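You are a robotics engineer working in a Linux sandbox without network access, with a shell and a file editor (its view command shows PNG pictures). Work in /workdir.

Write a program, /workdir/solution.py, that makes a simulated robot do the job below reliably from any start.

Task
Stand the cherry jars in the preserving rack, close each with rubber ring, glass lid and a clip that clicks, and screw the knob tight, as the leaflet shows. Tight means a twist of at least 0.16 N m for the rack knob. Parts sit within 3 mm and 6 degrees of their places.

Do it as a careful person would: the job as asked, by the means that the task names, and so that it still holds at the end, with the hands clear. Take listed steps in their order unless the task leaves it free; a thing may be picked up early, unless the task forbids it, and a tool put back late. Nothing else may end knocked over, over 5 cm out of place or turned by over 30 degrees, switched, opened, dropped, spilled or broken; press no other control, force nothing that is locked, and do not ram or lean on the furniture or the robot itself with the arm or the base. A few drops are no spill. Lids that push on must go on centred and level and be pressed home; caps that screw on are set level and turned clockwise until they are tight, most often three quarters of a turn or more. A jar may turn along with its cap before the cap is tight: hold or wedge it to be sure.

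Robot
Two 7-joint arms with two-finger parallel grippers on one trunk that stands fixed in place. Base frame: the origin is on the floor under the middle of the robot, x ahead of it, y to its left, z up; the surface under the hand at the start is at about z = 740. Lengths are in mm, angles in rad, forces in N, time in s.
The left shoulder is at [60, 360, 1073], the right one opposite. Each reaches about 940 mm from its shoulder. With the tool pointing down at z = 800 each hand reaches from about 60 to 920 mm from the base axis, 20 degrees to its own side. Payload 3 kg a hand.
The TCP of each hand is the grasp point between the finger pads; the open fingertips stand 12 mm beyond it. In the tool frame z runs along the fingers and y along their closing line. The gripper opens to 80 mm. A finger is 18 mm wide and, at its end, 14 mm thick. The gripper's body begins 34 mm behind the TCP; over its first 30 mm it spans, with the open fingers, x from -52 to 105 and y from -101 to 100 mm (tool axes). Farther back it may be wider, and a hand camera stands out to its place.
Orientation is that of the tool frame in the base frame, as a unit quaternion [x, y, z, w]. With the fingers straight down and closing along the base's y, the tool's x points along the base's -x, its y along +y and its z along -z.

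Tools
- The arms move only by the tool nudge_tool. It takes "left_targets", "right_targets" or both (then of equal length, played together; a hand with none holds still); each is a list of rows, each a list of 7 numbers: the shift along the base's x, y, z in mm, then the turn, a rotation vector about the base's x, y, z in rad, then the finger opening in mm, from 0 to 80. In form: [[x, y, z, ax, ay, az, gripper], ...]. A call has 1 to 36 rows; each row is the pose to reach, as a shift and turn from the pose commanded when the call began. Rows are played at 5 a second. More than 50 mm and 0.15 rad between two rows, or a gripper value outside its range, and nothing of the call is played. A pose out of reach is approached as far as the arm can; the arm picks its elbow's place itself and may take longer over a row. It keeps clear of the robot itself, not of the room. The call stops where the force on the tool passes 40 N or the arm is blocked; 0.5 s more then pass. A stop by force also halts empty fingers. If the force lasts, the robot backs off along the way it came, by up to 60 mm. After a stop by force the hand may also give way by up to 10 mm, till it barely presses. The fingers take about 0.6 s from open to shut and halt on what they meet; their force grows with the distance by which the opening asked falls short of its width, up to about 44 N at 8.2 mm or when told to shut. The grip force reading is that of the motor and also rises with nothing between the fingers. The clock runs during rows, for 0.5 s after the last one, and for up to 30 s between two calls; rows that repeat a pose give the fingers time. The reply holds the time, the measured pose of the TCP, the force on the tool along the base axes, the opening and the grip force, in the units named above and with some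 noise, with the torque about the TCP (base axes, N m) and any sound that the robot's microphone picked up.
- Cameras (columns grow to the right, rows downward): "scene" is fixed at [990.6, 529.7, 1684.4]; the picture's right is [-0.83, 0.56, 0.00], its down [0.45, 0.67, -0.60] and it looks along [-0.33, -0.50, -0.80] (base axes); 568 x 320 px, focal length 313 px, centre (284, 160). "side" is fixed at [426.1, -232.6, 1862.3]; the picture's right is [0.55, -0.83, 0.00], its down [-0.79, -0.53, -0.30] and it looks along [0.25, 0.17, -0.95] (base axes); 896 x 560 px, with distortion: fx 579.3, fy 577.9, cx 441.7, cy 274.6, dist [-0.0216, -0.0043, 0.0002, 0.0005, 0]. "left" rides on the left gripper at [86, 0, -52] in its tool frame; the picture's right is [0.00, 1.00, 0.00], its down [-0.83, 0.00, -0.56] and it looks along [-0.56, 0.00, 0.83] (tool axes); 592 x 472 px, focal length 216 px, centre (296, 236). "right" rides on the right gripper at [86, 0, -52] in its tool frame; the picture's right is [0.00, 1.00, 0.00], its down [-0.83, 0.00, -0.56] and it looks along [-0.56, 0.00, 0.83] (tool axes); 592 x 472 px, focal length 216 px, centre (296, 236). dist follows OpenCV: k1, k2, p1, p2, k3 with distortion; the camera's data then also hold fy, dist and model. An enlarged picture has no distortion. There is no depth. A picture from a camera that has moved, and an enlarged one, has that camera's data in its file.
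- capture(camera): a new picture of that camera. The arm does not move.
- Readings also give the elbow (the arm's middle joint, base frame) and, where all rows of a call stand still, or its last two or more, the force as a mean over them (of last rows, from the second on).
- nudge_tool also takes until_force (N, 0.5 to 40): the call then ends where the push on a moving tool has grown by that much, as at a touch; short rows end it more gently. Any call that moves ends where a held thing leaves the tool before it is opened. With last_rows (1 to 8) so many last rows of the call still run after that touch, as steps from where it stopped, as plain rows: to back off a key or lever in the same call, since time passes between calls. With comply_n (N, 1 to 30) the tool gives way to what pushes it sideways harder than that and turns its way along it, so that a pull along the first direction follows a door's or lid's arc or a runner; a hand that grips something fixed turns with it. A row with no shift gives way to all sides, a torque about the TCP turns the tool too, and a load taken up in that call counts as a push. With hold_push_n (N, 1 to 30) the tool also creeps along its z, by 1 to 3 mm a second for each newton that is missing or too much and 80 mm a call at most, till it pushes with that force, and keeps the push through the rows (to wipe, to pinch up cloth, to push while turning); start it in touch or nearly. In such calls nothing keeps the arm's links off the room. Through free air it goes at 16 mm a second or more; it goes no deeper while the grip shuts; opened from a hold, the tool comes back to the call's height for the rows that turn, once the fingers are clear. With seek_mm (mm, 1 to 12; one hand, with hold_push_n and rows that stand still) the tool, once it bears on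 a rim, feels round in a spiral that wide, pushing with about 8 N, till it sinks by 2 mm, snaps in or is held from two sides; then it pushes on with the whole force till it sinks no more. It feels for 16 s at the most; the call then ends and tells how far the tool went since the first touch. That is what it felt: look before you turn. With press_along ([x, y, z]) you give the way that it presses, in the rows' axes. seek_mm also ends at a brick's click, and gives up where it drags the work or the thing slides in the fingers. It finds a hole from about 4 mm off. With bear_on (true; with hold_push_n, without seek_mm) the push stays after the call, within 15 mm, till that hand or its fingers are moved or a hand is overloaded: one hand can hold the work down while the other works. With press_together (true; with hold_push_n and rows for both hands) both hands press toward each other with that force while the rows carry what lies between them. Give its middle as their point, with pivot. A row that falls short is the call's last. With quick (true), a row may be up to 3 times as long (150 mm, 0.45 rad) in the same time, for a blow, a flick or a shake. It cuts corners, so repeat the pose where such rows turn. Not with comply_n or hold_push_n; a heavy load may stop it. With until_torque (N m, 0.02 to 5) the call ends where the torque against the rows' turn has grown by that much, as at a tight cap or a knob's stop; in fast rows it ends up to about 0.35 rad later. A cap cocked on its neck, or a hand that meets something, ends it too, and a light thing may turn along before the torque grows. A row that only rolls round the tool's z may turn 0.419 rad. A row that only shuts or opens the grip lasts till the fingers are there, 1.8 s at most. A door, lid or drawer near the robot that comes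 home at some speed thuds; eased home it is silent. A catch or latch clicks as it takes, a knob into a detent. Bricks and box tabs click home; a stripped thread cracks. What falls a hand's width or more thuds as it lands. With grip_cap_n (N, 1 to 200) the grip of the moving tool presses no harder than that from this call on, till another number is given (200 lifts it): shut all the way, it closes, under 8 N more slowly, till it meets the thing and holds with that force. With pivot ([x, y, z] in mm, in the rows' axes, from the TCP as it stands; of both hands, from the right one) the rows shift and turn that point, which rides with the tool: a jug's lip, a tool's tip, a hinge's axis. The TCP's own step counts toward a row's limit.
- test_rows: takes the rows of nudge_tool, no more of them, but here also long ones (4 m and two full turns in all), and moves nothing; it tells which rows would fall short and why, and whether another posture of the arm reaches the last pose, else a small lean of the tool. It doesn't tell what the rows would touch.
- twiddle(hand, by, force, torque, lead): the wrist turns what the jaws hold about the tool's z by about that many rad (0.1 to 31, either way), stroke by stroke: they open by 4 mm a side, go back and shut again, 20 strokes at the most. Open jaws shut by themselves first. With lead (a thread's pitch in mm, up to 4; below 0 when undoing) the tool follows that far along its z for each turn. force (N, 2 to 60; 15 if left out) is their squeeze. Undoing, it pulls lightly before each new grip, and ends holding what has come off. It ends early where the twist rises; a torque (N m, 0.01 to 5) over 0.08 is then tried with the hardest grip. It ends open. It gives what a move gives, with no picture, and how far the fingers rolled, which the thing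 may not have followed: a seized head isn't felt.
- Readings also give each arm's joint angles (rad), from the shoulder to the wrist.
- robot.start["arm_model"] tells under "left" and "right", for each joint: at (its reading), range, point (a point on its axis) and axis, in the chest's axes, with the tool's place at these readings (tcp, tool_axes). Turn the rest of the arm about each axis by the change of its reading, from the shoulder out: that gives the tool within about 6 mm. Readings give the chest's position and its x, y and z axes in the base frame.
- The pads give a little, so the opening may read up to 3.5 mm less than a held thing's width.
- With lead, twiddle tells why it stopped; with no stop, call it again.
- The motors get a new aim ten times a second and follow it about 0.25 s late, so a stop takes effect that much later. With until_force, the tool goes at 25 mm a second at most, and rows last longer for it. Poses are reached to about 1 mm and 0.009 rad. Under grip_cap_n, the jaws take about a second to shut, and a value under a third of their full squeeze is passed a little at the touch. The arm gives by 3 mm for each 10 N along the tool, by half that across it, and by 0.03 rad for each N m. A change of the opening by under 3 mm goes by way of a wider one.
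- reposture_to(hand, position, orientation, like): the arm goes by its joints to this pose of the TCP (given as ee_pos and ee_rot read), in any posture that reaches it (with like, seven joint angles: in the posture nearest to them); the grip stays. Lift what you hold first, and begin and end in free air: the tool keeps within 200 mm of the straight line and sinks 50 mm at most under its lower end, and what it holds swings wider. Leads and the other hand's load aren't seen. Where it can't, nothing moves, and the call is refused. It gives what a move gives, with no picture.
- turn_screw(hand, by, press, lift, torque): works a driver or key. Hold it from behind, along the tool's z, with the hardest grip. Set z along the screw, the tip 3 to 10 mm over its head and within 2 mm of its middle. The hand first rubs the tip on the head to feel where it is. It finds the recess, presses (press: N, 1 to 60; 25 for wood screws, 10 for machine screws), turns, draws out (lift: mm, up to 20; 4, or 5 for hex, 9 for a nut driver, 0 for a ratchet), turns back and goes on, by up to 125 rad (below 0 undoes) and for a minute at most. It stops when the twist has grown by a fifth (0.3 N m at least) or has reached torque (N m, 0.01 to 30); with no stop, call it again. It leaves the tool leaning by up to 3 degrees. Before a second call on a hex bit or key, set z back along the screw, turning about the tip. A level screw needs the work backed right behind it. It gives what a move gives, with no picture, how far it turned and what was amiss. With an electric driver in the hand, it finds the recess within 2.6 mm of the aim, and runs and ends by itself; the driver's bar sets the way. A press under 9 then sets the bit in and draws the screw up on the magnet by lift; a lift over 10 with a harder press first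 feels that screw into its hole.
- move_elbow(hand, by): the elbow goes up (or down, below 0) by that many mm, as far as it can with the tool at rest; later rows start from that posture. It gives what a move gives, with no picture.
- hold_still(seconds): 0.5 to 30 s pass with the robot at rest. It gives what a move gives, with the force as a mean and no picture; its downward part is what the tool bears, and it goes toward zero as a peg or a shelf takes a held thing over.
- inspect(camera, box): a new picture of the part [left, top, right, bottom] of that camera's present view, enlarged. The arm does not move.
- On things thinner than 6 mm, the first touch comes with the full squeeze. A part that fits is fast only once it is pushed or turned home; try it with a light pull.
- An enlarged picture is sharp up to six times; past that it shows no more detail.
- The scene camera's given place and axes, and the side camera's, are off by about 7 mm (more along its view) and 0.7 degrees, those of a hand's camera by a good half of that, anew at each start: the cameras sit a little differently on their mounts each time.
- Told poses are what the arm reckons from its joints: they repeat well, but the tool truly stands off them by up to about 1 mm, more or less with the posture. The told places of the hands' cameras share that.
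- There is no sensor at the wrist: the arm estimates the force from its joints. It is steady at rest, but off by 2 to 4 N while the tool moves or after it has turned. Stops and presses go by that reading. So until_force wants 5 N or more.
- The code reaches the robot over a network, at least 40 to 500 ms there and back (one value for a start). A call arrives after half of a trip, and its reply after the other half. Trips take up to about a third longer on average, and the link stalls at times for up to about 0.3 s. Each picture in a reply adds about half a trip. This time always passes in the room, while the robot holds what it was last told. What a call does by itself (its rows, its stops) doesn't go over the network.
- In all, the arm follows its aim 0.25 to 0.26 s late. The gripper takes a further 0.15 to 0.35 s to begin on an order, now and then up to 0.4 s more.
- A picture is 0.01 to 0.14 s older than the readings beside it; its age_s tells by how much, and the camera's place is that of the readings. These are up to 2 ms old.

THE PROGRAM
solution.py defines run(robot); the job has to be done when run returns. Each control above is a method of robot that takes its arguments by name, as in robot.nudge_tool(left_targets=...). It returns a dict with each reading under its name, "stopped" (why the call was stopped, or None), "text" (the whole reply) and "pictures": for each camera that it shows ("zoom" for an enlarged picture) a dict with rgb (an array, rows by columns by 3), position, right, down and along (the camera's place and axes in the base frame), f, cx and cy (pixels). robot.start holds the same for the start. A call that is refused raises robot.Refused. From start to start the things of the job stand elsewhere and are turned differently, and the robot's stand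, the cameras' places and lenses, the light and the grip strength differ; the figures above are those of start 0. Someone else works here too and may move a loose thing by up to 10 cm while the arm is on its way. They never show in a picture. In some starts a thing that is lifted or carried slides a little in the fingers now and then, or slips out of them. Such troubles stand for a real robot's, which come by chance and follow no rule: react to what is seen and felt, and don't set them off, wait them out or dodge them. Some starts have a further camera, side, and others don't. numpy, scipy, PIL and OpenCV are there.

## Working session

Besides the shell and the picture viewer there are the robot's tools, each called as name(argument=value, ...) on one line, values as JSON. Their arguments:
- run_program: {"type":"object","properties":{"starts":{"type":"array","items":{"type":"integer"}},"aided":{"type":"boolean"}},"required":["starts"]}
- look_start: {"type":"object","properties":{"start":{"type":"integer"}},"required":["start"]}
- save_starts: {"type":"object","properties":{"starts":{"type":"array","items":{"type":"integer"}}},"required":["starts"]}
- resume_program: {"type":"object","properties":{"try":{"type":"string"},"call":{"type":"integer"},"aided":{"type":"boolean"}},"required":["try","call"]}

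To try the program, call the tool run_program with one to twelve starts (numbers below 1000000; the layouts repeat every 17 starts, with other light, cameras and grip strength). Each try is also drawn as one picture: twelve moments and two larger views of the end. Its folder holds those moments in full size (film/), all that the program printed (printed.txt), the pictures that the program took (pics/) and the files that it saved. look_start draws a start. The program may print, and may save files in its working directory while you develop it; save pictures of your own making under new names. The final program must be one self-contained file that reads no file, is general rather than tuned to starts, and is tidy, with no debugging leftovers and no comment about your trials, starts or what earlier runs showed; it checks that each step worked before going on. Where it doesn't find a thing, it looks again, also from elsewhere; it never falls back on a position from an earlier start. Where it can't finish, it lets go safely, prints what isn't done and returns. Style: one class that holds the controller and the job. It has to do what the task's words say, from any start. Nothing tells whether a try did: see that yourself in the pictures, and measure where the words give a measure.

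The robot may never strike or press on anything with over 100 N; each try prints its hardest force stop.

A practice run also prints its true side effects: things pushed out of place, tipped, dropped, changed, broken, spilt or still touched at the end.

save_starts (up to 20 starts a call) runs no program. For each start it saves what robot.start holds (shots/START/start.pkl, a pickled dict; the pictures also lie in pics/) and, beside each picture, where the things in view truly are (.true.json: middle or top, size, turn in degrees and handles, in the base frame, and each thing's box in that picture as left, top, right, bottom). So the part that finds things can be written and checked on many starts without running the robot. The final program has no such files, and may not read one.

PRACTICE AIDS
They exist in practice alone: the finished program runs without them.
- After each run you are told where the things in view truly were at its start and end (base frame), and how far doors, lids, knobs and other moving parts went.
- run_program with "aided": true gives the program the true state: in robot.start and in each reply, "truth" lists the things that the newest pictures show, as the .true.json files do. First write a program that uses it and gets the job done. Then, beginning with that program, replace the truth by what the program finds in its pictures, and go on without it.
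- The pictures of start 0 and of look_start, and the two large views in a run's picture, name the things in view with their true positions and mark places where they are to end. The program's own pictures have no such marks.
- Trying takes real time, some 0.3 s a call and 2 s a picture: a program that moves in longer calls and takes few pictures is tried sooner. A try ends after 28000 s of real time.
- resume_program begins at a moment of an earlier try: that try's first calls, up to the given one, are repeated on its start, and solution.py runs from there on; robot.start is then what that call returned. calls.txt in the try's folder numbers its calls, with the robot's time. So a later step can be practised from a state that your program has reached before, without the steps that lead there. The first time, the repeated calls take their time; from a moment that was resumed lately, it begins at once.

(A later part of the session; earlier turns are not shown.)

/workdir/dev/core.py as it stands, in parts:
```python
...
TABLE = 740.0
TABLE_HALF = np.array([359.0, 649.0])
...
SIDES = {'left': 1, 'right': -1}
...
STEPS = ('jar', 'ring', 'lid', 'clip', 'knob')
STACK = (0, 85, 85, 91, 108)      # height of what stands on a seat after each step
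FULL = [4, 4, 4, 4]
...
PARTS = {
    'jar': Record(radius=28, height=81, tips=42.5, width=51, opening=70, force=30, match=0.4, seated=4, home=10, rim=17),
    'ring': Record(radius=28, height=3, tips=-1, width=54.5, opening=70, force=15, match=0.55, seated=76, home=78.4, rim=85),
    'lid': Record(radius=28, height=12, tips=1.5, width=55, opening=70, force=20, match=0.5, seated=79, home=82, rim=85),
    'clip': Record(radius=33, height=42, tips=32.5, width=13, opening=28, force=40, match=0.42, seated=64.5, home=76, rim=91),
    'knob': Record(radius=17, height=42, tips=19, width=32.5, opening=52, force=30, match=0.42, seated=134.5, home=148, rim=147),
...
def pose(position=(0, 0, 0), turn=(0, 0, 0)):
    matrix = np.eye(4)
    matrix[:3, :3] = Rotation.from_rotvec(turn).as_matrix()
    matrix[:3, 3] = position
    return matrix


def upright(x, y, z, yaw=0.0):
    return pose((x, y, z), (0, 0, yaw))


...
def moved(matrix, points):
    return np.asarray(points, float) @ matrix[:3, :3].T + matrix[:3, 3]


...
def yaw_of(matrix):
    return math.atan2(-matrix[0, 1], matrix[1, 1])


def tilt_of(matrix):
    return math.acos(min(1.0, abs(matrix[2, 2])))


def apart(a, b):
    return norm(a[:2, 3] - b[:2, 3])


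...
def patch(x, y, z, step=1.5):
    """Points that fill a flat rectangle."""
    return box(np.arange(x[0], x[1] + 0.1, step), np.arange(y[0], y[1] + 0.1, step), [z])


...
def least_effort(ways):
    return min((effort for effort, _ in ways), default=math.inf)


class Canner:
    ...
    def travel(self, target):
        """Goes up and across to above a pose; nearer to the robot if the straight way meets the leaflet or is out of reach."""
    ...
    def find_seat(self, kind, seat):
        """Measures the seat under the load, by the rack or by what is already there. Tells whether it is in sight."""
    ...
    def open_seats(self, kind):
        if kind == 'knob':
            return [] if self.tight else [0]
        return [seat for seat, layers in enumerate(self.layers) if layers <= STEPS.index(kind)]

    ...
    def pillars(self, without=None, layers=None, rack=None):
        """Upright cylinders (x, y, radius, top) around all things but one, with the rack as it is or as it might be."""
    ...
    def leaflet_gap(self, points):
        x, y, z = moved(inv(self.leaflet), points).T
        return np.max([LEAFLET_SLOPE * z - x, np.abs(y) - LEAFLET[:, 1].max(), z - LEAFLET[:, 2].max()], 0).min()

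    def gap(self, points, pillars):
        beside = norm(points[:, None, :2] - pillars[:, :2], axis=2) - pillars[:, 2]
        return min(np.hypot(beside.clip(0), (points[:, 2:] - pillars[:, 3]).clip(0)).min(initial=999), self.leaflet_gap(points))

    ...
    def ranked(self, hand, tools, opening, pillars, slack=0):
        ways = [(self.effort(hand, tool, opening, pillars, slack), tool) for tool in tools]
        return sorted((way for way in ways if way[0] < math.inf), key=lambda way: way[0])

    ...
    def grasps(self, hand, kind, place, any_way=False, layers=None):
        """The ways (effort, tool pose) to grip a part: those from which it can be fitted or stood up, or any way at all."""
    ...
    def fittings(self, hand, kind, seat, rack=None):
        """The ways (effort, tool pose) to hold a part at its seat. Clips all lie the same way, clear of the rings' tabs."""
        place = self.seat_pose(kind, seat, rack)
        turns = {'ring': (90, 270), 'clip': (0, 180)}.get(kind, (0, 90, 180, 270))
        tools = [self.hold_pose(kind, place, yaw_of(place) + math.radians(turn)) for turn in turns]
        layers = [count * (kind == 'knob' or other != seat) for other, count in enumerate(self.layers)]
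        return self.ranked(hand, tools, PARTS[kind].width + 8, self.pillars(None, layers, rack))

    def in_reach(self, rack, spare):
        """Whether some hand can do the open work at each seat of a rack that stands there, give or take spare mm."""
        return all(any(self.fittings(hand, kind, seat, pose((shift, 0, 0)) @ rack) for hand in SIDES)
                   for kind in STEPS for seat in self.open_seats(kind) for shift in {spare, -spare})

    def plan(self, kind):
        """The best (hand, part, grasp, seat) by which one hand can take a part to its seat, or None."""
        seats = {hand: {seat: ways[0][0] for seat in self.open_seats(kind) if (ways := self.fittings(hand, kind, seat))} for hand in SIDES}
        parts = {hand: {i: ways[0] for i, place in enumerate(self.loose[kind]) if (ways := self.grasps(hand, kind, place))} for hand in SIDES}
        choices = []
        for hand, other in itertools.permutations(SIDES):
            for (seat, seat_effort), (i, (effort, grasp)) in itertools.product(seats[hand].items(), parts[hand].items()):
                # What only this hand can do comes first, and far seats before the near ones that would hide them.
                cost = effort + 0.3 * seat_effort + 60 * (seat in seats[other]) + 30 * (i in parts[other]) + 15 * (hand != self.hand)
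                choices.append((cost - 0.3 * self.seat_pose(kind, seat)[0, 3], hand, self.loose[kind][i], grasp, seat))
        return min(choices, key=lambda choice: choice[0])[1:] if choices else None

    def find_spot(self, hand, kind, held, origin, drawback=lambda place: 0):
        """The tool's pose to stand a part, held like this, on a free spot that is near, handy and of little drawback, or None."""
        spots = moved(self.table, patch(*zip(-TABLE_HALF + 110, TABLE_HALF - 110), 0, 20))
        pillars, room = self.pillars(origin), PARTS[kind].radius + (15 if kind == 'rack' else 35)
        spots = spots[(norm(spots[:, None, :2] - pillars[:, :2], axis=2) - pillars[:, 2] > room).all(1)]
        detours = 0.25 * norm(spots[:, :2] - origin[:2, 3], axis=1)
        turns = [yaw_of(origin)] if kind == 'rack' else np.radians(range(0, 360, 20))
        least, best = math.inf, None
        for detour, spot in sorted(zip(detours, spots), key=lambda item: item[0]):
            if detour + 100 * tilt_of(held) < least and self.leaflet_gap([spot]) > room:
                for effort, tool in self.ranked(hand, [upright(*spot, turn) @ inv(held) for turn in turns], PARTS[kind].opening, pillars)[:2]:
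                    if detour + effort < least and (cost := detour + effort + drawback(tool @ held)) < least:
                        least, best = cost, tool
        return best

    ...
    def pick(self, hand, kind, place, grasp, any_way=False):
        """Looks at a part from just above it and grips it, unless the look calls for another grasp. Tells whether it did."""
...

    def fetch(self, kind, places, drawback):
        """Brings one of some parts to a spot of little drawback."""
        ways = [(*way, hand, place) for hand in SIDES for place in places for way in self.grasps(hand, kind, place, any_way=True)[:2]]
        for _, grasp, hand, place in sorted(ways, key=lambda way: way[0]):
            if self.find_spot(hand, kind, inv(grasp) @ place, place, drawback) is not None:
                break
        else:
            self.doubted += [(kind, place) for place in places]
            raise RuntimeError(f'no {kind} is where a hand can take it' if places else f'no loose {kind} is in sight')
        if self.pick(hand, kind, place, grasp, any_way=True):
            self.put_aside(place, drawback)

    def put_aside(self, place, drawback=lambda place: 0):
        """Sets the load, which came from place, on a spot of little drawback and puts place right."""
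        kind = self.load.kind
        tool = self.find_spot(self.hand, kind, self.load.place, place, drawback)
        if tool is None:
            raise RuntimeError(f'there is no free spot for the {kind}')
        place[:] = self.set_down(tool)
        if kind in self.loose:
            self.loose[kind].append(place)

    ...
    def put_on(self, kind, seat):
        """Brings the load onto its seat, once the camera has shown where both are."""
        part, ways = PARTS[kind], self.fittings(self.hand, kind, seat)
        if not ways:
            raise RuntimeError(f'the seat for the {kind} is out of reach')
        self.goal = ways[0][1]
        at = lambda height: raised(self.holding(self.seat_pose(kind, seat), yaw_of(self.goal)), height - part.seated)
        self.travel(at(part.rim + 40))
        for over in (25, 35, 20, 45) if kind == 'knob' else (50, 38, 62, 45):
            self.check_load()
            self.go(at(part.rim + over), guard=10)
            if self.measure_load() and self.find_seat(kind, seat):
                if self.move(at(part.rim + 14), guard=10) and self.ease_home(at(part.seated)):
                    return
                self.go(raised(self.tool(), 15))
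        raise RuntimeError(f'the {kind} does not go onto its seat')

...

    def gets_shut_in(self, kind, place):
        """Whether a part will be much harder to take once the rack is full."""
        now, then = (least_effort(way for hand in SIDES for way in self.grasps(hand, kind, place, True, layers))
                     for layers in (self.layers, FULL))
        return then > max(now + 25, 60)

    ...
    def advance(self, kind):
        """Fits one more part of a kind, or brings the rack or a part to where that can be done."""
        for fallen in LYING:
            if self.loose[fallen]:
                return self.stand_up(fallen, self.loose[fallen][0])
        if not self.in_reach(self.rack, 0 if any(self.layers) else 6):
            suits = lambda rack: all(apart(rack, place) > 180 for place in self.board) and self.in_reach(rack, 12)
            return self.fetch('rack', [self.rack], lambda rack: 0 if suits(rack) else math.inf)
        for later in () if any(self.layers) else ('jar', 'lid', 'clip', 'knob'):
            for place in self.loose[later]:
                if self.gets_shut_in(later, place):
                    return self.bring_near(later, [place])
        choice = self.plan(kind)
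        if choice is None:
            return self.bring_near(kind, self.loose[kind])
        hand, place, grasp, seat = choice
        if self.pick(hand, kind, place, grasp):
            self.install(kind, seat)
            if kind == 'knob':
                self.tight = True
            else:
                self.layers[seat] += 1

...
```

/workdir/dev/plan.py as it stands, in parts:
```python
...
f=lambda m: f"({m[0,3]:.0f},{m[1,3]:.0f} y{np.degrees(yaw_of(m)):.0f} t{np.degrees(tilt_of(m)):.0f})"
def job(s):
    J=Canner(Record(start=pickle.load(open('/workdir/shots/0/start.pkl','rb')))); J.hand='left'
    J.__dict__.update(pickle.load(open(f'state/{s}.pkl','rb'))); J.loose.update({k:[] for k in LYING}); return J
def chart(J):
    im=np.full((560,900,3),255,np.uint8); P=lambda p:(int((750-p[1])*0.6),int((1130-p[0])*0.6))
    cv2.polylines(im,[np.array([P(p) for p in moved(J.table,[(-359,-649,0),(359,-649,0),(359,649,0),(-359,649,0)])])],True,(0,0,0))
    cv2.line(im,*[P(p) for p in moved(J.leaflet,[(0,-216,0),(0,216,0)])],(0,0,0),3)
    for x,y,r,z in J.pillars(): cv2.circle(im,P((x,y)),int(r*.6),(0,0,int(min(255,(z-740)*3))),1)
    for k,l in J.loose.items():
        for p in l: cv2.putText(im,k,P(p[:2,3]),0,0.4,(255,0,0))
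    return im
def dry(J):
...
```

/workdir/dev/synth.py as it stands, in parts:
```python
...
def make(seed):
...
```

View /workdir/dev/m.png

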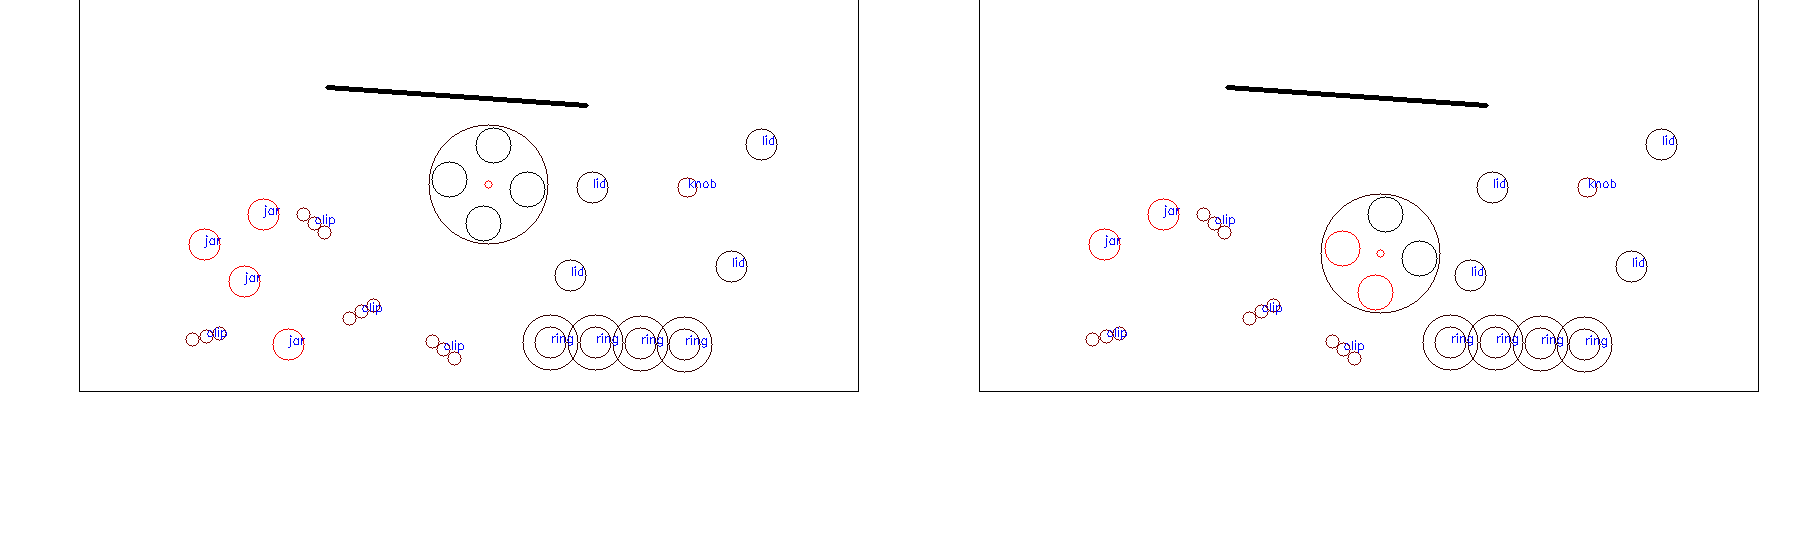

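```bash
cd /workdir/dev; python3 - <<'E'
from synth import *
J=make(42); dry(J)
print([(h,s,len(J.fittings(h,'jar',s))) for h in SIDES for s in J.open_seats('jar')])
o=J.loose['jar'][0]
spots = moved(J.table, patch(*zip(-TABLE_HALF + 60, TABLE_HALF - 60), 0, 20)); P=J.pillars(o)
g=(norm(spots[:, None, :2] - P[:, :2], axis=2) - P[:, 2]).min(1)-28
for s,gg in zip(spots,g):
    if gg>15 and -150<s[1]<300 and s[0]<850:
        p=upright(*s)
        l,r,ra=J.grasps('left','jar',p),J.grasps('right','jar',p),J.grasps('right','jar',p,True)
        rf=J.grasps('right','jar',p,layers=FULL)
        if l and r: print(s[:2].round(),round(gg),round(least_effort(l)),round(least_effort(r)),least_effort(rf)//1,round(least_effort(ra)))
print(J.table[:2,3])
E
```

```text
[('left', 2, 0), ('left', 3, 0), ('right', 2, 3), ('right', 3, 3)]
[537.  79.] 16 0 4 4.0 4
[537.  99.] 34 0 0 0.0 0
[537. 119.] 38 0 0 0.0 0
[537. 139.] 28 0 0 0.0 0
[537. 159.] 22 0 0 0.0 0
[537. 179.] 22 0 1 1.0 1
[537. 199.] 29 0 3 2.0 3
[537. 219.] 40 0 2 1.0 2
[537. 239.] 54 0 5 4.0 5
[537. 259.] 70 0 11 10.0 11
[557. -61.] 20 5 11 21.0 11
[557.  99.] 30 14 0 0.0 0
[557. 119.] 20 2 0 0.0 0
[557. 219.] 25 0 6 6.0 6
[557. 239.] 42 0 10 9.0 10
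[577. 219.] 15 1 11 11.0 11
[577. 239.] 34 0 15 14.0 15
[677.  99.] 23 1 24 25.0 24
[677. 119.] 17 0 21 20.0 21
[697.  99.] 22 2 27 46.0 27
[836.44392199 -32.270104  ]
```

```bash
cd /workdir/runs; for d in 0*_start*; do f=$d/log.txt; [ -f $f ] || continue; grep -H -i -m2 'left the\|slip' $f | grep -v SETBACK | cut -c1-210; done | head -40
```

```text
007_start0/log.txt:6 t 11.3 left [626.2, 491.2, 797.6] [ 0.23 -0.23  0.  ] F [-0.1, 0.1, -0.1] T [0.02, 0.02, -0.2] w 50.8 26.3 stopped in row 1 (left hand): the held thing left the tool; the commanded pose is 
012_start40/log.txt:    329 nudge 745.1 r [443.5, 106.4, 959.8] F [1.3, -0.5, 2.6] w 0.0 25.6 stopped in row 7 (right hand): the held thing left the tool; the commanded pose is now the measured one heard: thud 
012_start43/log.txt:    106 nudge 255.8 l [869.2, 134.2, 795.9] F [2.4, -1.4, 1.6] w 51.0 22.0 stopped in row 1 (left hand): the held thing left the tool; the commanded pose is now the measured one
014_start50/log.txt:    351 nudge 840.2 l [796.8, 212.4, 847.5] F [-1.1, 0.5, -0.5] w 0.0 32.3 J0.1 stopped in row 3 (left hand): the held thing left the tool; the commanded pose is now the measured one heard: 
014_start52/log.txt:    289 nudge 753.7 r [896.3, -364.4, 930.9] F [0.5, 1.7, -1.0] w 35.2 0.0 J0.6 stopped in row 7 (right hand): the held thing left the tool; the commanded pose is now the measured one
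014_start55/log.txt:    284 nudge 718.6 l [648.6, -24.5, 959.4] F [1.0, -0.2, -0.2] w 0.0 19.7 J-0.1 stopped in row 11 (left hand): the held thing left the tool; the commanded pose is now the measured one heard
014_start57/log.txt:    192 nudge 430.0 r [470.5, -601.5, 928.9] F [1.1, 0.4, 0.9] w 36.9 0.1 J-0.1 stopped in row 7 (right hand): the held thing left the tool; the commanded pose is now the measured one heard:
018_start16/log.txt:    442 nudge 972.7 l [792.5, 187.7, 959.4] F [1.0, 0.4, -2.3] w 0.0 16.6 J0.1 stopped in row 1 (left hand): the held thing left the tool; the commanded pose is now the measured one
018_start51/log.txt:    343 nudge 807.7 r [879.7, -150.9, 931.1] F [-1.4, 0.6, -1.0] w 37.4 0.0 J0.4 stopped in row 7 (right hand): the held thing left the tool; the commanded pose is now the measured one
019_start67/log.txt:    267 nudge 593.6 r [822.0, -153.6, 929.3] F [1.0, -1.6, -1.3] w 0.0 15.7 J0.1 stopped in row 7 (right hand): the held thing left the tool; the commanded pose is now the measured one heard
019_start70/log.txt:    287 nudge 631.4 l [505.4, -49.8, 959.5] F [-1.7, -1.3, 1.1] w 0.0 20.1 J1.1 stopped in row 9 (left hand): the held thing left the tool; the commanded pose is now the measured one heard: 
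022_start74/log.txt:    321 nudge 780.7 l [629.5, 255.6, 960.2] F [-0.2, 1.6, -1.4] w 0.0 25.2 J0.4 stopped in row 7 (left hand): the held thing left the tool; the commanded pose is now the measured one
022_start75/log.txt:    206 nudge 510.2 r [625.3, -381.1, 921.3] F [0.8, -0.8, 1.5] w 25.2 0.1 J-0.3 stopped in row 7 (right hand): the held thing left the tool; the commanded pose is now the measured one
```

```bash
cd /workdir/runs; grep -n 'find_seat rack\|SETBACK' 022_start77/log.txt | cut -c1-120 | head -12; cat 019*/log.txt 022*/log.txt | grep 'find_seat rack' | grep -o 'q0\.[0-9]*' | sort | uniq -c | tr '\n' ' '; grep -n -B12 -m1 SETBACK 022_start77/log.txt | cut -c1-170
```

```text
113:SETBACK 51 the right hand did not get to its goal: stopped in row 2 (right hand): the force on the tool changed by a
265:  fit find_seat rack_outline [113] q0.62 [ 739.1 -118.7  739.6] y0.0 t0.0 d [ 0.75 -0.43 -0.44] [0.   0.   0.67]
291:  fit find_seat rack_outline [133] q0.54 [ 738.3 -119.2  740.1] y0.6 t0.0 d [-0.81 -0.46  0.13] [ 0.   -0.    0.54]
337:  fit find_seat rack_outline [168] q0.53 [ 738.7 -119.1  739.6] y0.2 t0.0 d [ 0.38  0.12 -0.35] [ 0.   0.  -0.4]
384:  fit find_seat rack_outline [204] q0.59 [ 739.7 -118.8  739.8] y0.3 t0.0 d [ 1.02  0.24 -0.18] [-0.   -0.    0.08]
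      1 q0.46       1 q0.47       3 q0.48       3 q0.50       3 q0.51       3 q0.52       6 q0.53       7 q0.54       7 q0.55      12 q0.56      15 q0.57       7 q0.58       8 q0.59       6 q0.60       4 q0.61       5 q0.62       2 q0.63       1 q0.64       2 q0.69 101-    42 nudge 111.4 r [520.2, -152.3, 927.5] F [3.6, 0.5, 0.0] w 70.4 0.1 J0.3 
102-    43 nudge 115.4 r [520.3, -152.9, 846.8] F [0.1, -1.2, -0.4] w 70.4 0.0 J0.3 
103-  fit pick jar_outline [44] q0.59 [ 517.9 -150.9  740. ] y0.0 t0.0 d [-2.04  1.54  0.  ] [-0. -0.  0.]
104-take jar [ 517.9 -150.9  740. ] y0.0 t0.0 [ 517.9 -150.9  794.5] y20.0 t0.0
105-    45 nudge 117.7 r [517.7, -150.6, 846.7] F [-1.2, -0.1, -2.1] w 70.4 0.2 J0.3 
106-    46 nudge 118.6 r [517.5, -151.6, 836.7] F [-1.1, 1.0, 0.1] w 70.4 0.1 J0.3 
107-    47 nudge 121.4 r [518.3, -151.1, 795.0] F [0.2, -2.5, -1.4] w 70.4 0.0 J0.3 
108-    48 nudge 123.4 r [518.3, -150.9, 795.1] F [0.3, -2.0, -1.5] w 51.9 22.7 J0.3 
109-put_on jar 3
110-    49 nudge 125.3 r [517.4, -150.9, 970.2] F [-0.8, -0.6, -4.0] w 51.9 22.7 J0.3 
111-    50 nudge 127.5 r [729.8, -138.6, 969.9] F [1.0, -2.4, -6.8] w 51.9 23.0 J0.3 
112-    51 nudge 130.2 r [729.3, -138.8, 930.1] F [-1.6, 2.0, 0.6] w 51.9 22.7 J0.4 stopped in row 2 (right hand): the force on the tool changed by as much as was asked; 
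113:SETBACK 51 the right hand did not get to its goal: stopped in row 2 (right hand): the force on the tool changed by as much as was asked; the commanded pose now lies o
```

```bash
cd /workdir/dev; python3 - <<'E'
s=open('job.py').read()
old=s[s.index("        spots = moved(self.table, patch(*zip(-TABLE_HALF + 110"):s.index("        turns = [yaw_of(origin)] if kind == 'rack'")]
new='''        radius, pillars, spots = PARTS[kind].radius, self.pillars(origin), patch(*zip(-TABLE_HALF, TABLE_HALF), 0, 20)
        to_edge, spots = (TABLE_HALF - np.abs(spots[:, :2])).min(1) - radius, moved(self.table, spots)
        to_things = (norm(spots[:, None, :2] - pillars[:, :2], axis=2) - pillars[:, 2]).min(1) - radius
        room, ample = np.minimum(to_edge / 2, to_things), 15 if kind == 'rack' else 35
        costs = 0.25 * norm(spots[:, :2] - origin[:2, 3], axis=1) + 5 * (ample - room).clip(0)
'''
s=s.replace(old,new)
old=s[s.index("        for detour, spot in sorted(zip(detours"):s.index("                        least, best = cost, tool")]
new='''        for cost, spot in sorted(zip(costs[room > 15], spots[room > 15]), key=lambda item: item[0]):
            if cost + 100 * tilt_of(held) < least and self.leaflet_gap([spot]) > radius + ample:
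                for effort, tool in self.ranked(hand, [upright(*spot, turn) @ inv(held) for turn in turns], PARTS[kind].opening, pillars)[:2]:
                    if cost + effort < least and (total := cost + effort + drawback(tool @ held)) < least:
'''
s=s.replace(old,new).replace("least, best = cost, tool","least, best = total, tool")
s=s.replace('''        self.travel(at(part.rim + 40))
''','''        self.travel(at(part.rim + 40))
        if kind == 'jar' and not self.find_seat(kind, seat):      # the jar is about to pass the post's top
            raise RuntimeError('the rack is not where it was seen')
''')
open('job.py','w').write(s)
E
cat head.py job.py > core.py; grep -n -A18 'def find_spot' job.py; (OMP_NUM_THREADS=1 timeout 540 python3 synth.py 40 100 > sy0.txt &  OMP_NUM_THREADS=1 timeout 540 python3 synth.py 140 200 > sy1.txt; wait); cat sy0.txt sy1.txt | wc -l; grep -h 'BAD\|^42 ' sy0.txt sy1.txt | cut -c1-330; grep -hc '\[' sy0.txt sy1.txt
```

```text
406:    def find_spot(self, hand, kind, held, origin, drawback=lambda place: 0):
407-        """The tool's pose to stand a part, held like this, on a free spot that is near, handy and of little drawback, or None."""
408-        radius, pillars, spots = PARTS[kind].radius, self.pillars(origin), patch(*zip(-TABLE_HALF, TABLE_HALF), 0, 20)
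409-        to_edge, spots = (TABLE_HALF - np.abs(spots[:, :2])).min(1) - radius, moved(self.table, spots)
410-        to_things = (norm(spots[:, None, :2] - pillars[:, :2], axis=2) - pillars[:, 2]).min(1) - radius
411-        room, ample = np.minimum(to_edge / 2, to_things), 15 if kind == 'rack' else 35
412-        costs = 0.25 * norm(spots[:, :2] - origin[:2, 3], axis=1) + 5 * (ample - room).clip(0)
413-        turns = [yaw_of(origin)] if kind == 'rack' else np.radians(range(0, 360, 20))
414-        least, best = math.inf, None
415-        for cost, spot in sorted(zip(costs[room > 15], spots[room > 15]), key=lambda item: item[0]):
416-            if cost + 100 * tilt_of(held) < least and self.leaflet_gap([spot]) > radius + ample:
417-                for effort, tool in self.ranked(hand, [upright(*spot, turn) @ inv(held) for turn in turns], PARTS[kind].opening, pillars)[:2]:
418-                    if cost + effort < least and (total := cost + effort + drawback(tool @ held)) < least:
419-                        least, best = total, tool
420-        return best
421-
422-    # ------------------------------------------------------------------ handling
423-
424-    def pick(self, hand, kind, place, grasp, any_way=False):
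120
42 OK rr[rack (822,-64 y20 t7)->(717,-62 y20 t7)] lj0 lj1 lj[jar (722,409 y-20 t0)->(577,239 y-22 t0)] rj3 lj[jar (772,311 y-40 t0)->(577,239 y-26 t0)] rj2 rr3 rr2 rr0 lr1 rl3 rl2 rl0 rl<63>[lid (886,-518 y-10 t21)->(795,-541 y-19 t21)] rl1 rc3 rc2 lc0 lc1 rk0 20.1
155 BAD FAIL no rack is where a hand can take it 0.7
33
38
```

```bash
cd /workdir/dev; python3 - <<'E'
from synth import *
J=make(155); print(f(J.rack),f(J.leaflet),f(J.table), [(h,len(J.grasps(h,'rack',J.rack,True))) for h in SIDES], J.in_reach(J.rack,6), J.in_reach(J.rack,0))
print([(k,s,[len(J.fittings(h,k,s)) for h in SIDES]) for k in STEPS for s in J.open_seats(k)])
print(J.leaflet_gap([J.rack[:3,3]]), [round(job(i).leaflet_gap([job(i).rack[:3,3]])) for i in range(17)])
cv2.imwrite('m.png',chart(J))
E
```

```text
(836,-83 y30 t0) (989,-37 y-4 t0) (856,-57 y-0 t0) [('left', 18), ('right', 136)] False False
[('jar', 0, [0, 0]), ('jar', 1, [0, 4]), ('jar', 2, [0, 3]), ('jar', 3, [0, 0]), ('ring', 0, [0, 0]), ('ring', 1, [0, 2]), ('ring', 2, [0, 2]), ('ring', 3, [0, 0]), ('lid', 0, [0, 0]), ('lid', 1, [0, 4]), ('lid', 2, [0, 3]), ('lid', 3, [0, 0]), ('clip', 0, [0, 0]), ('clip', 1, [0, 2]), ('clip', 2, [0, 1]), ('clip', 3, [0, 0]), ('knob', 0, [0, 0])]
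148.44934087886543 [261, 161, 360, 228, 257, 250, 147, 251, 253, 218, 250, 194, 233, 237, 205, 251, 255]
```

View /workdir/dev/m.png

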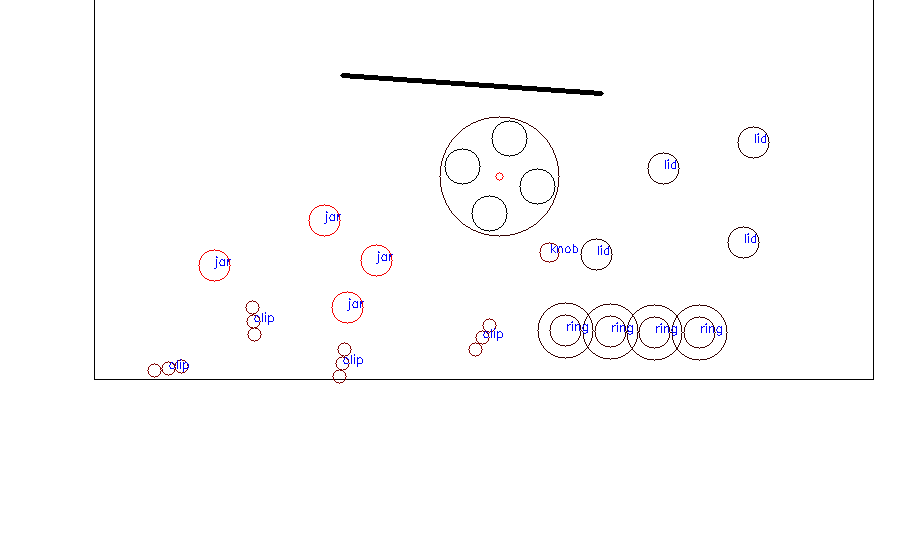

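```bash
cd /workdir/dev; python3 - <<'E'
s=open('job.py').read()
old=s[s.index("    def fetch(self"):s.index("    def put_aside(self")]
new='''    def way_to_fetch(self, kind, places, drawback):
        """The best (hand, part, grasp) by which one of some parts can be brought to a spot of little drawback, or None."""
        ways = [(*way, hand, place) for hand in SIDES for place in places for way in self.grasps(hand, kind, place, any_way=True)[:2]]
        for _, grasp, hand, place in sorted(ways, key=lambda way: way[0]):
            if self.find_spot(hand, kind, inv(grasp) @ place, place, drawback) is not None:
                return hand, place, grasp
        return None

'''
fetch='''    def fetch(self, kind, places, drawback):
        """Brings one of some parts to a spot of little drawback."""
        way = self.way_to_fetch(kind, places, drawback)
        if way is None:
            self.doubted += [(kind, place) for place in places]
            raise RuntimeError(f'no {kind} is where a hand can take it' if places else f'no loose {kind} is in sight')
        hand, place, grasp = way
        if self.pick(hand, kind, place, grasp, any_way=True):
            self.put_aside(place, drawback)

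'''
s=s.replace(old,fetch)
s=s.replace("    # ------------------------------------------------------------------ handling\n",new+"    # ------------------------------------------------------------------ handling\n")
old=s[s.index("            suits = lambda rack"):s.index("        for later in () if any")]
s=s.replace(old,"            return self.bring_rack()\n")
s=s.replace("    def gets_shut_in(self",'''    def bring_rack(self):
        """Moves the rack to where the hands reach all its seats, or else clears away the part that stands most in its way."""
        unfit = lambda rack: 0 if all(apart(rack, place) > 180 for place in self.board) and self.in_reach(rack, 12) else math.inf
        ahead = pose((-100, 0, 0)) @ self.rack
        near = [(kind, place) for kind in ON_TABLE for place in self.loose[kind] if apart(place, ahead) < 220]
        if not near or self.way_to_fetch('rack', [self.rack], unfit):
            return self.fetch('rack', [self.rack], unfit)
        kind, place = min(near, key=lambda item: apart(item[1], ahead))
        self.fetch(kind, [place], lambda spot: 0 if apart(spot, ahead) > 230 else math.inf)

    def gets_shut_in(self''')
s=s.replace("else ('jar', 'lid', 'clip', 'knob'):","else ON_TABLE:")
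open('job.py','w').write(s)
h=open('head.py').read()
h=h.replace("STACK = (","ON_TABLE = ('jar', 'lid', 'clip', 'knob')\nSTACK = (")
open('head.py','w').write(h)
E
cat head.py job.py > core.py
cat > synth2.py <<'E'
# real layouts with the rack shifted by up to 100 mm
from synth import *
def shifted(seed):
    r=np.random.default_rng(seed); J=job([1,1,0,6,9,11,13,16,2,10][seed%10])
    while True:
        a=r.uniform(0,6.28); d=r.uniform(50,100); rack=pose((d*np.cos(a),d*np.sin(a),0))@J.rack
        P=J.pillars(J.rack)
        if (norm(P[:,:2]-rack[:2,3],axis=1)-P[:,2]).min()>105 and J.leaflet_gap([rack[:3,3]])>110 and rack[0,3]>J.table[0,3]-250: break
        if r.random()<0.002: return J
    J.rack=rack; return J
if __name__=='__main__':
    for seed in range(int(sys.argv[1]),int(sys.argv[2])):
        t=time.time(); J=shifted(seed); p=f(J.rack); L=dry(J); print(seed,'OK' if J.tight else 'BAD',p,' '.join(L),round(time.time()-t,1),flush=True)
E
python3 synth.py 155 156;  (OMP_NUM_THREADS=1 timeout 500 python3 synth2.py 0 50 > sy0.txt &  OMP_NUM_THREADS=1 timeout 500 python3 synth2.py 50 100 > sy1.txt; wait); cat sy0.txt sy1.txt | wc -l; grep -h 'BAD' sy0.txt sy1.txt | cut -c1-330; grep -hc '\[rack' sy0.txt sy1.txt
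```

```text
155 OK rk[knob (708,-166 y42 t0)->(737,-326 y0 t0)] rr[rack (835,-83 y20 t13)->(716,-67 y20 t13)] rj3 lj0 lj1 lj[jar (697,123 y-20 t0)->(637,114 y-15 t0)] rj2 rr3 rr2 rr0 lr1 rl3 rl2 rl[lid (849,-355 y20 t7)->(816,-386 y12 t7)] rl0 rl<63>[lid (890,-505 y-10 t21)->(795,-486 y-16 t21)] rl1 rc3 lc0 lc1 lc[clip (567,-53 y-30 t13)->(616,95 y-40 t13)] rc2 rk0 15.2
68
53 BAD (628,-152 y-0 t0) rj3 lj0 lj1 lj2 rr3 rr0 rr2 FAIL no ring is where a hand can take it 7.2
69 BAD (609,-223 y-0 t0) rl[lid (776,-223 y40 t0)->(798,-258 y-0 t0)] rj3 rj0 rj2 rj1 rr3 rr0 rr2 FAIL no ring is where a hand can take it 10.3
74 BAD (696,-167 y-1 t0) rl[lid (836,-181 y-30 t7)->(728,-408 y-10 t7)] rj0 lj1 lj[jar (701,144 y-30 t0)->(628,132 y-30 t0)] rj3 lj[jar (872,135 y-20 t17)->(767,-7 y-40 t17)] rj2 rr3 rr0 rr2 FAIL no ring is where a hand can take it 16.9
13
19
```

```bash
cd /workdir/dev; timeout 570 python3 - <<'E'
from synth2 import *
d=lambda J: round(min(apart(J.rack,b) for b in J.board))
print('real',[d(job(i)) for i in range(17)])
print('bad',[d(shifted(i)) for i in (53,69,74)])
r=np.random.default_rng(0); out=[]
for n in range(500):
    J=job(r.integers(17)); b=min(J.loose['ring'],key=lambda b:apart(b,J.rack)); a=r.uniform(0,1.6); dist=r.uniform(150,230)
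    J.rack=upright(b[0,3]+dist*np.cos(a),b[1,3]+dist*np.sin(a),TABLE,r.uniform(-.4,.4))
    for k in ON_TABLE: J.loose[k]=[]
    ok=all(any(J.grasps(h,'ring',p,True,[2,2,2,2]) for h in SIDES) for p in J.loose['ring']); ok0=all(any(J.grasps(h,'ring',p,False,[2,2,2,2]) for h in SIDES) for p in J.loose['ring'])
    out.append((d(J),ok,ok0))
out=np.array(out)
for lo in range(140,230,10):
    m=(out[:,0]>=lo)&(out[:,0]<lo+10); print(lo,m.sum(),out[m,1].sum(),out[m,2].sum())
E
```

```text
real [273, 273, 219, 211, 225, 227, 237, 205, 205, 221, 236, 303, 262, 228, 305, 229, 259]
bad [156, 179, 173]
140 0 0 0
150 55 34 22
160 71 56 39
170 49 42 33
180 68 62 46
190 59 58 53
200 58 58 58
210 73 73 73
220 63 63 63
```

```bash
cd /workdir/dev; python3 - <<'E'
s=open('job.py').read()
old=s[s.index("    def in_reach(self"):s.index("    def plan(self")]
new='''    def suits(self, rack, spare):
        """Whether a rack there, give or take spare mm, leaves room to take the rings and has all its open seats in reach."""
        return (all(apart(rack, place) > 188 + spare for place in filter(on_rails, self.loose['ring']))
                and all(any(self.fittings(hand, kind, seat, pose((shift, 0, 0)) @ rack) for hand in SIDES)
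                        for kind in STEPS for seat in self.open_seats(kind) for shift in {spare, -spare}))

'''
s=s.replace(old,new)
s=s.replace("0 if all(apart(rack, place) > 180 for place in self.board) and self.in_reach(rack, 12) else math.inf","0 if self.suits(rack, 12) else math.inf")
s=s.replace("self.in_reach(","self.suits(")
s=s.replace('"""Moves the rack to where the hands reach all its seats, or else clears away the part that stands most in its way."""','"""Moves the rack to a spot that suits, or else clears away the part that stands most in its way."""')
open('job.py','w').write(s)
E
cat head.py job.py > core.py
(OMP_NUM_THREADS=1 timeout 560 python3 plan.py $(seq 0 16) > sy0.txt &  (for s in 53 69 74; do OMP_NUM_THREADS=1 python3 synth2.py $s $((s+1)); done;  OMP_NUM_THREADS=1 timeout 400 python3 synth2.py 100 140) > sy1.txt; wait); cut -c1-250 sy0.txt; wc -l sy1.txt; head -3 sy1.txt | cut -c1-200; grep BAD sy1.txt | cut -c1-250
```

```text
0 lc[clip (840,158 y-27 t7)->(717,270 y10 t7)] lj0 lj3 lj1 lj2 lr0 rr3 rr2 rr1 rl3 rl1 rl[lid (850,-318 y-0 t7)->(817,-330 y-0 t7)] rl2 rl<108>[lid (884,-150 y10 t25)->(576,130 y10 t25)] ll0 lc0 lc3 lc1 rc2 rk0 20.7
1 rr[rack (808,-68 y20 t7)->(740,-519 y20 t7)] rk[knob (809,-405 y45 t0)->(800,-359 y-15 t0)] rj3 rj0 lj[jar (698,305 y-0 t0)->(580,181 y-20 t0)] rj2 lj<55>[jar (911,295 y-0 t25)->(658,102 y-20 t25)] rj1 rr3 rr0 rr2 rr1 rl3 rl0 rl[lid (876,-269 y10 t
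2 lj0 rj3 rj1 rj2 rr0 rr3 rr1 rr2 rl0 rl3 rl1 rl2 lc0 lc3 lc1 lc[clip (622,-11 y-5 t20)->(629,-11 y-40 t20)] rc2 rk0 6.7
3 lj0 lj3 lj1 lj2 lr0 rr3 rr1 rr2 rl0 rl3 rl1 rl2 lc0 lc3 lc1 lc2 lk0 6.5
4 lj0 lj3 lj1 lj2 rr0 rr3 rr1 rr2 rl0 rl3 rl1 rl2 lc0 lc3 lc1 lc2 rk0 6.5
5 lj3 lj0 lj2 lj1 rr3 rr0 rr2 lr1 rl3 rl0 rl2 rl1 lc3 lc0 lc2 lc1 rk0 7.0
6 rj3 rj0 lj2 lj1 rr3 rr0 rr2 lr1 rl3 rl0 rl2 rl1 rc3 rc0 lc1 lc2 rk0 6.7
7 rc[clip (657,46 y18 t0)->(639,71 y40 t0)] lj0 lj3 lj1 lj2 rr3 rr0 rr2 rr1 rl0 rl3 rl1 rl2 lc0 lc3 lc1 lc2 rk0 11.0
8 rj3 lj0 lj2 lj1 rr3 rr0 rr2 rr1 rl3 rl0 rl2 rl1 rc3 rc0 lc2 lc1 rk0 6.8
9 rl<45>[lid (836,-181 y-20 t7)->(728,-408 y0 t7)] rj3 lj0 lj1 lj[jar (872,135 y-20 t17)->(787,152 y-20 t17)] lj2 rr3 rr0 rr2 rr1 rl3 rl0 rl1 rl[lid (818,-573 y-20 t7)->(788,-568 y-20 t7)] rl2 rc3 lc0 lc1 lc2 rk[knob (852,-259 y-0 t7)->(808,-268 y-0 
10 rj3 rj0 rj2 rj1 rr3 rr0 rr2 rr1 rl3 rl0 rl2 rl1 rc3 lc0 lc1 lc[clip (607,10 y-84 t0)->(578,22 y-40 t0)] rc2 rk0 7.4
11 lj3 lj0 lj2 lj<71>[jar (892,121 y-40 t31)->(796,180 y-20 t31)] lj1 rr3 rr0 rr2 lr1 rl3 rl0 rl2 rl1 lc3 lc0 lc2 lc1 rk0 8.4
12 lj3 lj0 lj1 lj2 rr3 rr0 rr2 lr1 rl3 rl0 rl2 rl1 lc0 lc3 lc1 lc2 rk0 7.9
13 lj0 lj3 lj2 lj1 rr3 rr0 rr1 lr2 rl3 rl0 rl1 rl2 lc0 lc3 lc1 lc[clip (498,38 y-10 t0)->(566,132 y-20 t0)] rc2 rk<60>[knob (814,-75 y30 t7)->(805,-168 y-10 t7)] rk0 7.4
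14 rc[clip (450,182 y20 t11)->(380,311 y60 t11)] lj3 lj0 lj2 lj1 rr3 rr0 rr2 lr1 rl3 rl0 rl2 rl1 lc3 lc0 lc2 lc1 lk0 15.4
15 lj3 lj0 lj2 lj1 lr3 lr0 lr2 lr1 rl3 rl0 rl2 rl1 lc3 lc0 lc2 lc1 rk0 7.9
16 rj3 lj0 lj1 lj[jar (831,39 y-20 t17)->(768,83 y-80 t17)] lj2 rr3 rr0 rr2 rr1 rl3 rl0 rl2 rl[lid (824,-154 y10 t7)->(808,-159 y10 t7)] rl1 rc3 lc0 lc1 lc<45>[clip (879,180 y-30 t17)->(787,181 y-10 t17)] lc2 rk0 8.6
24 sy1.txt
53 OK (628,-152 y-0 t0) rr[rack (628,-152 y20 t0)->(679,-150 y20 t0)] rj3 rj0 rj2 lj1 rr3 rr0 rr2 lr1 rl3 rl0 rl2 rl1 rc3 rc0 rc2 lc1 rk0 7.9
69 OK (609,-223 y-0 t0) rr[rack (609,-223 y10 t0)->(618,-198 y10 t0)] rj3 rj0 rj2 rj1 rr3 rr0 rr2 rr1 rl3 rl0 rl2 rl<52>1 rc3 lc0 lc1 lc2 rk0 7.5
74 OK (696,-167 y-1 t0) rr[rack (696,-167 y20 t0)->(688,-108 y20 t0)] rl<54>[lid (836,-181 y-10 t7)->(728,-408 y-10 t7)] rj0 lj1 lj2 lj[jar (872,135 y-20 t17)->(627,132 y-20 t17)] rj3 rr3 rr0 rr2 rr1 
```

```bash
cd /workdir/dev; python3 - <<'E'
s=open('job.py').read()
old=s[s.index("    def bring_rack(self"):s.index("    def gets_shut_in(self")]
new='''    def bring_rack(self):
        """Moves the rack, low over the table, to a spot that suits, or else clears away the part that stands most in its way."""
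        def unfit(rack):
            way = np.linspace(self.rack[:3, 3], rack[:3, 3], 12)[1:]
            return 0 if self.gap(way, pillars) > PARTS['rack'].radius + 4 and self.suits(rack, 12) else math.inf

        pillars, ahead = self.pillars(self.rack), pose((-100, 0, 0)) @ self.rack
        near = [(kind, place) for kind in ON_TABLE for place in self.loose[kind] if apart(place, ahead) < 220]
        if not near or self.way_to_fetch('rack', [self.rack], unfit):
            return self.fetch('rack', [self.rack], unfit)
        kind, place = min(near, key=lambda item: apart(item[1], ahead))
        self.fetch(kind, [place], lambda spot: 0 if apart(spot, ahead) > 230 else math.inf)

'''
s=s.replace(old,new)
open('job.py','w').write(s)
E
cat head.py job.py > core.py
(OMP_NUM_THREADS=1 python3 plan.py 1;  OMP_NUM_THREADS=1 python3 synth.py 155 156; for s in 53 69 74; do OMP_NUM_THREADS=1 python3 synth2.py $s $((s+1)); done) | cut -c1-220; grep -h -A1 'set_down' ../runs/019_start{69,86,103}/log.txt | grep set_down | head -12 | cut -c1-80
```

```text
1 rl[lid (624,8 y30 t0)->(560,121 y50 t0)] rr[rack (808,-68 y20 t7)->(720,-59 y20 t7)] rj3 rj2 lj0 lj<55>[jar (911,295 y-0 t25)->(818,301 y-0 t25)] lj1 rr3 rr2 rr0 lr1 rl3 rl2 rl[lid (876,-269 y-10 t13)->(799,-259 y10 t1
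155 OK rk[knob (708,-166 y42 t0)->(737,-326 y0 t0)] rr[rack (835,-83 y20 t13)->(716,-47 y20 t13)] rj3 lj0 lj1 lj[jar (697,123 y-30 t0)->(637,134 y-25 t0)] rj2 rr3 rr0 rr2 lr1 rl3 rl0 rl[lid (849,-355 y20 t7)->(816,-386 y
53 OK (628,-152 y-0 t0) rr[rack (628,-152 y20 t0)->(679,-150 y20 t0)] rj3 rj0 rj2 lj1 rr3 rr0 rr2 lr1 rl3 rl0 rl2 rl1 rc3 rc0 rc2 lc1 rk0 8.6
69 OK (609,-223 y-0 t0) rr[rack (609,-223 y10 t0)->(618,-198 y10 t0)] rj3 rj0 rj2 rj1 rr3 rr0 rr2 rr1 rl3 rl0 rl2 rl<52>1 rc3 lc0 lc1 lc2 rk0 8.4
74 OK (696,-167 y-1 t0) rr[rack (696,-167 y20 t0)->(688,-108 y20 t0)] rl<54>[lid (836,-181 y-10 t7)->(728,-408 y-10 t7)] rj0 lj1 lj2 lj[jar (872,135 y-20 t17)->(627,132 y-20 t17)] rj3 rr3 rr0 rr2 rr1 rl0 rl3 rl1 rl[lid (
set_down [728.3 -93.9 865. ] y19.7 t6.9
set_down [647.8 107.1 796.2] y-20.5 t20.9
set_down [ 786.2 -332.3  755.2] y-19.9 t20.7
set_down [648.5 106.8 784.4] y-40.0 t0.2
set_down [667.9  87.  785.7] y-10.0 t6.8
set_down [730.  -89.5 864.8] y19.9 t7.1
set_down [647.4 112.  796.1] y-20.4 t25.1
set_down [ 809.1 -269.9  754. ] y29.9 t12.5
set_down [ 768.7 -329.2  755.9] y-0.0 t20.7
set_down [669.7  90.9 786. ] y-10.0 t6.8
set_down [ 745.7 -108.3  864.9] y20.0 t7.0
set_down [664.   92.7 796.3] y-19.5 t20.7
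```

```bash
cd /workdir/dev; (OMP_NUM_THREADS=1 timeout 560 python3 synth2.py 0 50 > sy0.txt &  OMP_NUM_THREADS=1 timeout 560 python3 synth2.py 100 150 > sy1.txt; wait); cat sy0.txt sy1.txt | wc -l; grep -h 'BAD' sy0.txt sy1.txt | cut -c1-330; cat sy0.txt sy1.txt | grep '\[rack' | sed 's/\(\[rack[^]]*\]\).*/\1/' | cut -c1-200
```

```text
74
0 OK (767,-115 y24 t0) rl[lid (624,8 y30 t0)->(560,101 y50 t0)] rr[rack (767,-115 y20 t0)->(720,-59 y20 t0)]
1 OK (841,-130 y24 t0) rl[lid (731,-298 y10 t0)->(721,-359 y10 t0)] rl[lid (624,8 y30 t0)->(580,41 y30 t0)] rr[rack (841,-130 y20 t7)->(720,-59 y20 t7)]
3 OK (647,-132 y-0 t0) rr[rack (647,-132 y20 t0)->(659,-110 y20 t0)]
4 OK (754,-53 y-1 t0) rr[rack (754,-53 y20 t0)->(708,-68 y20 t0)]
7 OK (601,-118 y-0 t0) lr[rack (601,-118 y-40 t0)->(608,-79 y-40 t0)]
9 OK (631,-235 y-0 t0) rr[rack (631,-235 y10 t0)->(618,-198 y10 t0)]
10 OK (853,-6 y24 t0) rl[lid (624,8 y30 t0)->(560,121 y50 t0)] rr<56>[rack (851,-7 y20 t25)->(718,-40 y20 t25)]
11 OK (860,-13 y24 t0) rl[lid (624,8 y30 t0)->(560,121 y50 t0)] rr<58>[rack (858,-14 y20 t25)->(718,-40 y20 t25)]
14 OK (658,-137 y-1 t0) rr[rack (658,-137 y20 t0)->(688,-108 y20 t0)]
15 OK (734,12 y12 t0) lr[rack (734,12 y-30 t0)->(699,19 y-30 t0)]
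20 OK (795,4 y24 t0) rl[lid (624,8 y30 t0)->(780,-219 y10 t0)] lr[rack (794,5 y-30 t7)->(720,-39 y-30 t7)]
21 OK (824,-146 y24 t0) rl[lid (731,-298 y10 t0)->(721,-379 y-10 t0)] rl[lid (624,8 y30 t0)->(580,41 y30 t0)] rr[rack (824,-146 y20 t0)->(720,-59 y20 t0)]
22 OK (752,-64 y-2 t0) rr[rack (752,-64 y20 t0)->(718,-70 y20 t0)]
24 OK (764,-64 y-1 t0) rr[rack (764,-64 y20 t0)->(708,-68 y20 t0)]
27 OK (728,-48 y-0 t0) rr[rack (728,-48 y30 t0)->(708,-59 y30 t0)]
28 OK (505,-156 y-13 t0) lr[rack (505,-156 y-50 t0)->(507,-110 y-50 t0)]
29 OK (623,-248 y-0 t0) rr[rack (623,-248 y10 t0)->(618,-198 y10 t0)]
30 OK (815,4 y24 t0) rl[lid (624,8 y30 t0)->(780,-219 y10 t0)] lr[rack (814,4 y-30 t13)->(719,-39 y-30 t13)]
31 OK (852,-98 y24 t0) rl[lid (624,8 y30 t0)->(580,61 y10 t0)] rr[rack (851,-98 y20 t13)->(719,-60 y20 t13)]
32 OK (779,-7 y-2 t0) rr[rack (779,-8 y30 t7)->(717,-10 y30 t7)]
34 OK (687,-151 y-1 t0) rr[rack (687,-151 y20 t0)->(688,-108 y20 t0)]
100 OK (849,-136 y24 t0) rl[lid (731,-298 y10 t0)->(681,-359 y10 t0)] rl<134>[lid (876,-267 y130 t26)->(703,-460 y-10 t26)] rr[rack (848,-136 y20 t7)->(760,-219 y20 t7)]
101 OK (754,-102 y24 t0) rl[lid (624,8 y30 t0)->(560,121 y50 t0)] rr[rack (754,-102 y20 t0)->(720,-59 y20 t0)]
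102 OK (758,-39 y-2 t0) rr[rack (758,-39 y20 t0)->(718,-70 y20 t0)]
104 OK (732,-43 y-1 t0) rr[rack (732,-43 y30 t0)->(708,-68 y30 t0)]
107 OK (624,-111 y-0 t0) lr[rack (624,-111 y-40 t0)->(628,-79 y-40 t0)]
108 OK (499,-145 y-13 t0) lr[rack (499,-145 y-50 t0)->(507,-110 y-50 t0)]
109 OK (586,-202 y-0 t0) rr[rack (586,-202 y20 t0)->(598,-178 y20 t0)]
110 OK (746,-68 y24 t0) ll[lid (624,8 y-50 t0)->(800,121 y-90 t0)] rr[rack (746,-68 y20 t0)->(720,-59 y20 t0)]
111 OK (842,-19 y24 t0) rl[lid (624,8 y30 t0)->(560,141 y30 t0)] rr[rack (840,-20 y20 t17)->(719,-40 y20 t17)]
112 OK (751,16 y-2 t0) lr[rack (751,16 y-30 t0)->(718,10 y-30 t0)]
113 OK (638,-151 y-0 t0) rr[rack (638,-151 y20 t0)->(679,-150 y20 t0)]
114 OK (675,-149 y-1 t0) rr[rack (675,-149 y20 t0)->(688,-108 y20 t0)]
118 OK (487,-118 y-13 t0) rr[rack (487,-118 y30 t0)->(507,-110 y30 t0)]
119 OK (577,-184 y-0 t0) rr[rack (577,-184 y20 t0)->(598,-178 y20 t0)]
120 OK (840,-110 y24 t0) rl[lid (624,8 y30 t0)->(580,61 y10 t0)] rr[rack (840,-110 y20 t7)->(720,-59 y20 t7)]
121 OK (765,-115 y24 t0) rl[lid (624,8 y30 t0)->(560,101 y50 t0)] rr[rack (765,-115 y20 t0)->(721,-59 y20 t0)]
122 OK (724,-42 y-2 t0) rr[rack (724,-42 y30 t0)->(698,-50 y30 t0)]
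124 OK (734,-75 y-1 t0) rr[rack (734,-75 y20 t0)->(708,-68 y20 t0)]
126 OK (732,32 y-2 t0) lr[rack (732,32 y-30 t0)->(706,12 y-30 t0)]
127 OK (596,-106 y-0 t0) lr[rack (596,-106 y-40 t0)->(588,-79 y-40 t0)]
129 OK (616,-239 y-0 t0) rr[rack (616,-239 y10 t0)->(618,-198 y10 t0)]
130 OK (757,-52 y24 t0) ll[lid (624,8 y-50 t0)->(800,301 y-50 t0)] rr[rack (757,-52 y20 t0)->(720,-59 y20 t0)]
131 OK (760,-131 y24 t0) rl[lid (624,8 y30 t0)->(560,81 y30 t0)] rr[rack (760,-131 y20 t0)->(720,-59 y20 t0)]
132 OK (765,-52 y-2 t0) rr[rack (765,-52 y20 t0)->(718,-70 y20 t0)]
133 OK (623,-141 y-0 t0) rr[rack (623,-141 y20 t0)->(659,-110 y20 t0)]
134 OK (695,-156 y-1 t0) rr[rack (695,-156 y20 t0)->(688,-108 y20 t0)]
137 OK (616,-103 y-0 t0) lr[rack (616,-103 y-40 t0)->(609,-79 y-40 t0)]
```

```bash
cd /workdir/dev; cp core.py core_v6.py; cat core.py hooks.py > ../solution.py; python3 -c "import ast;ast.parse(open('../solution.py').read())"
```

```text
(no output)
```

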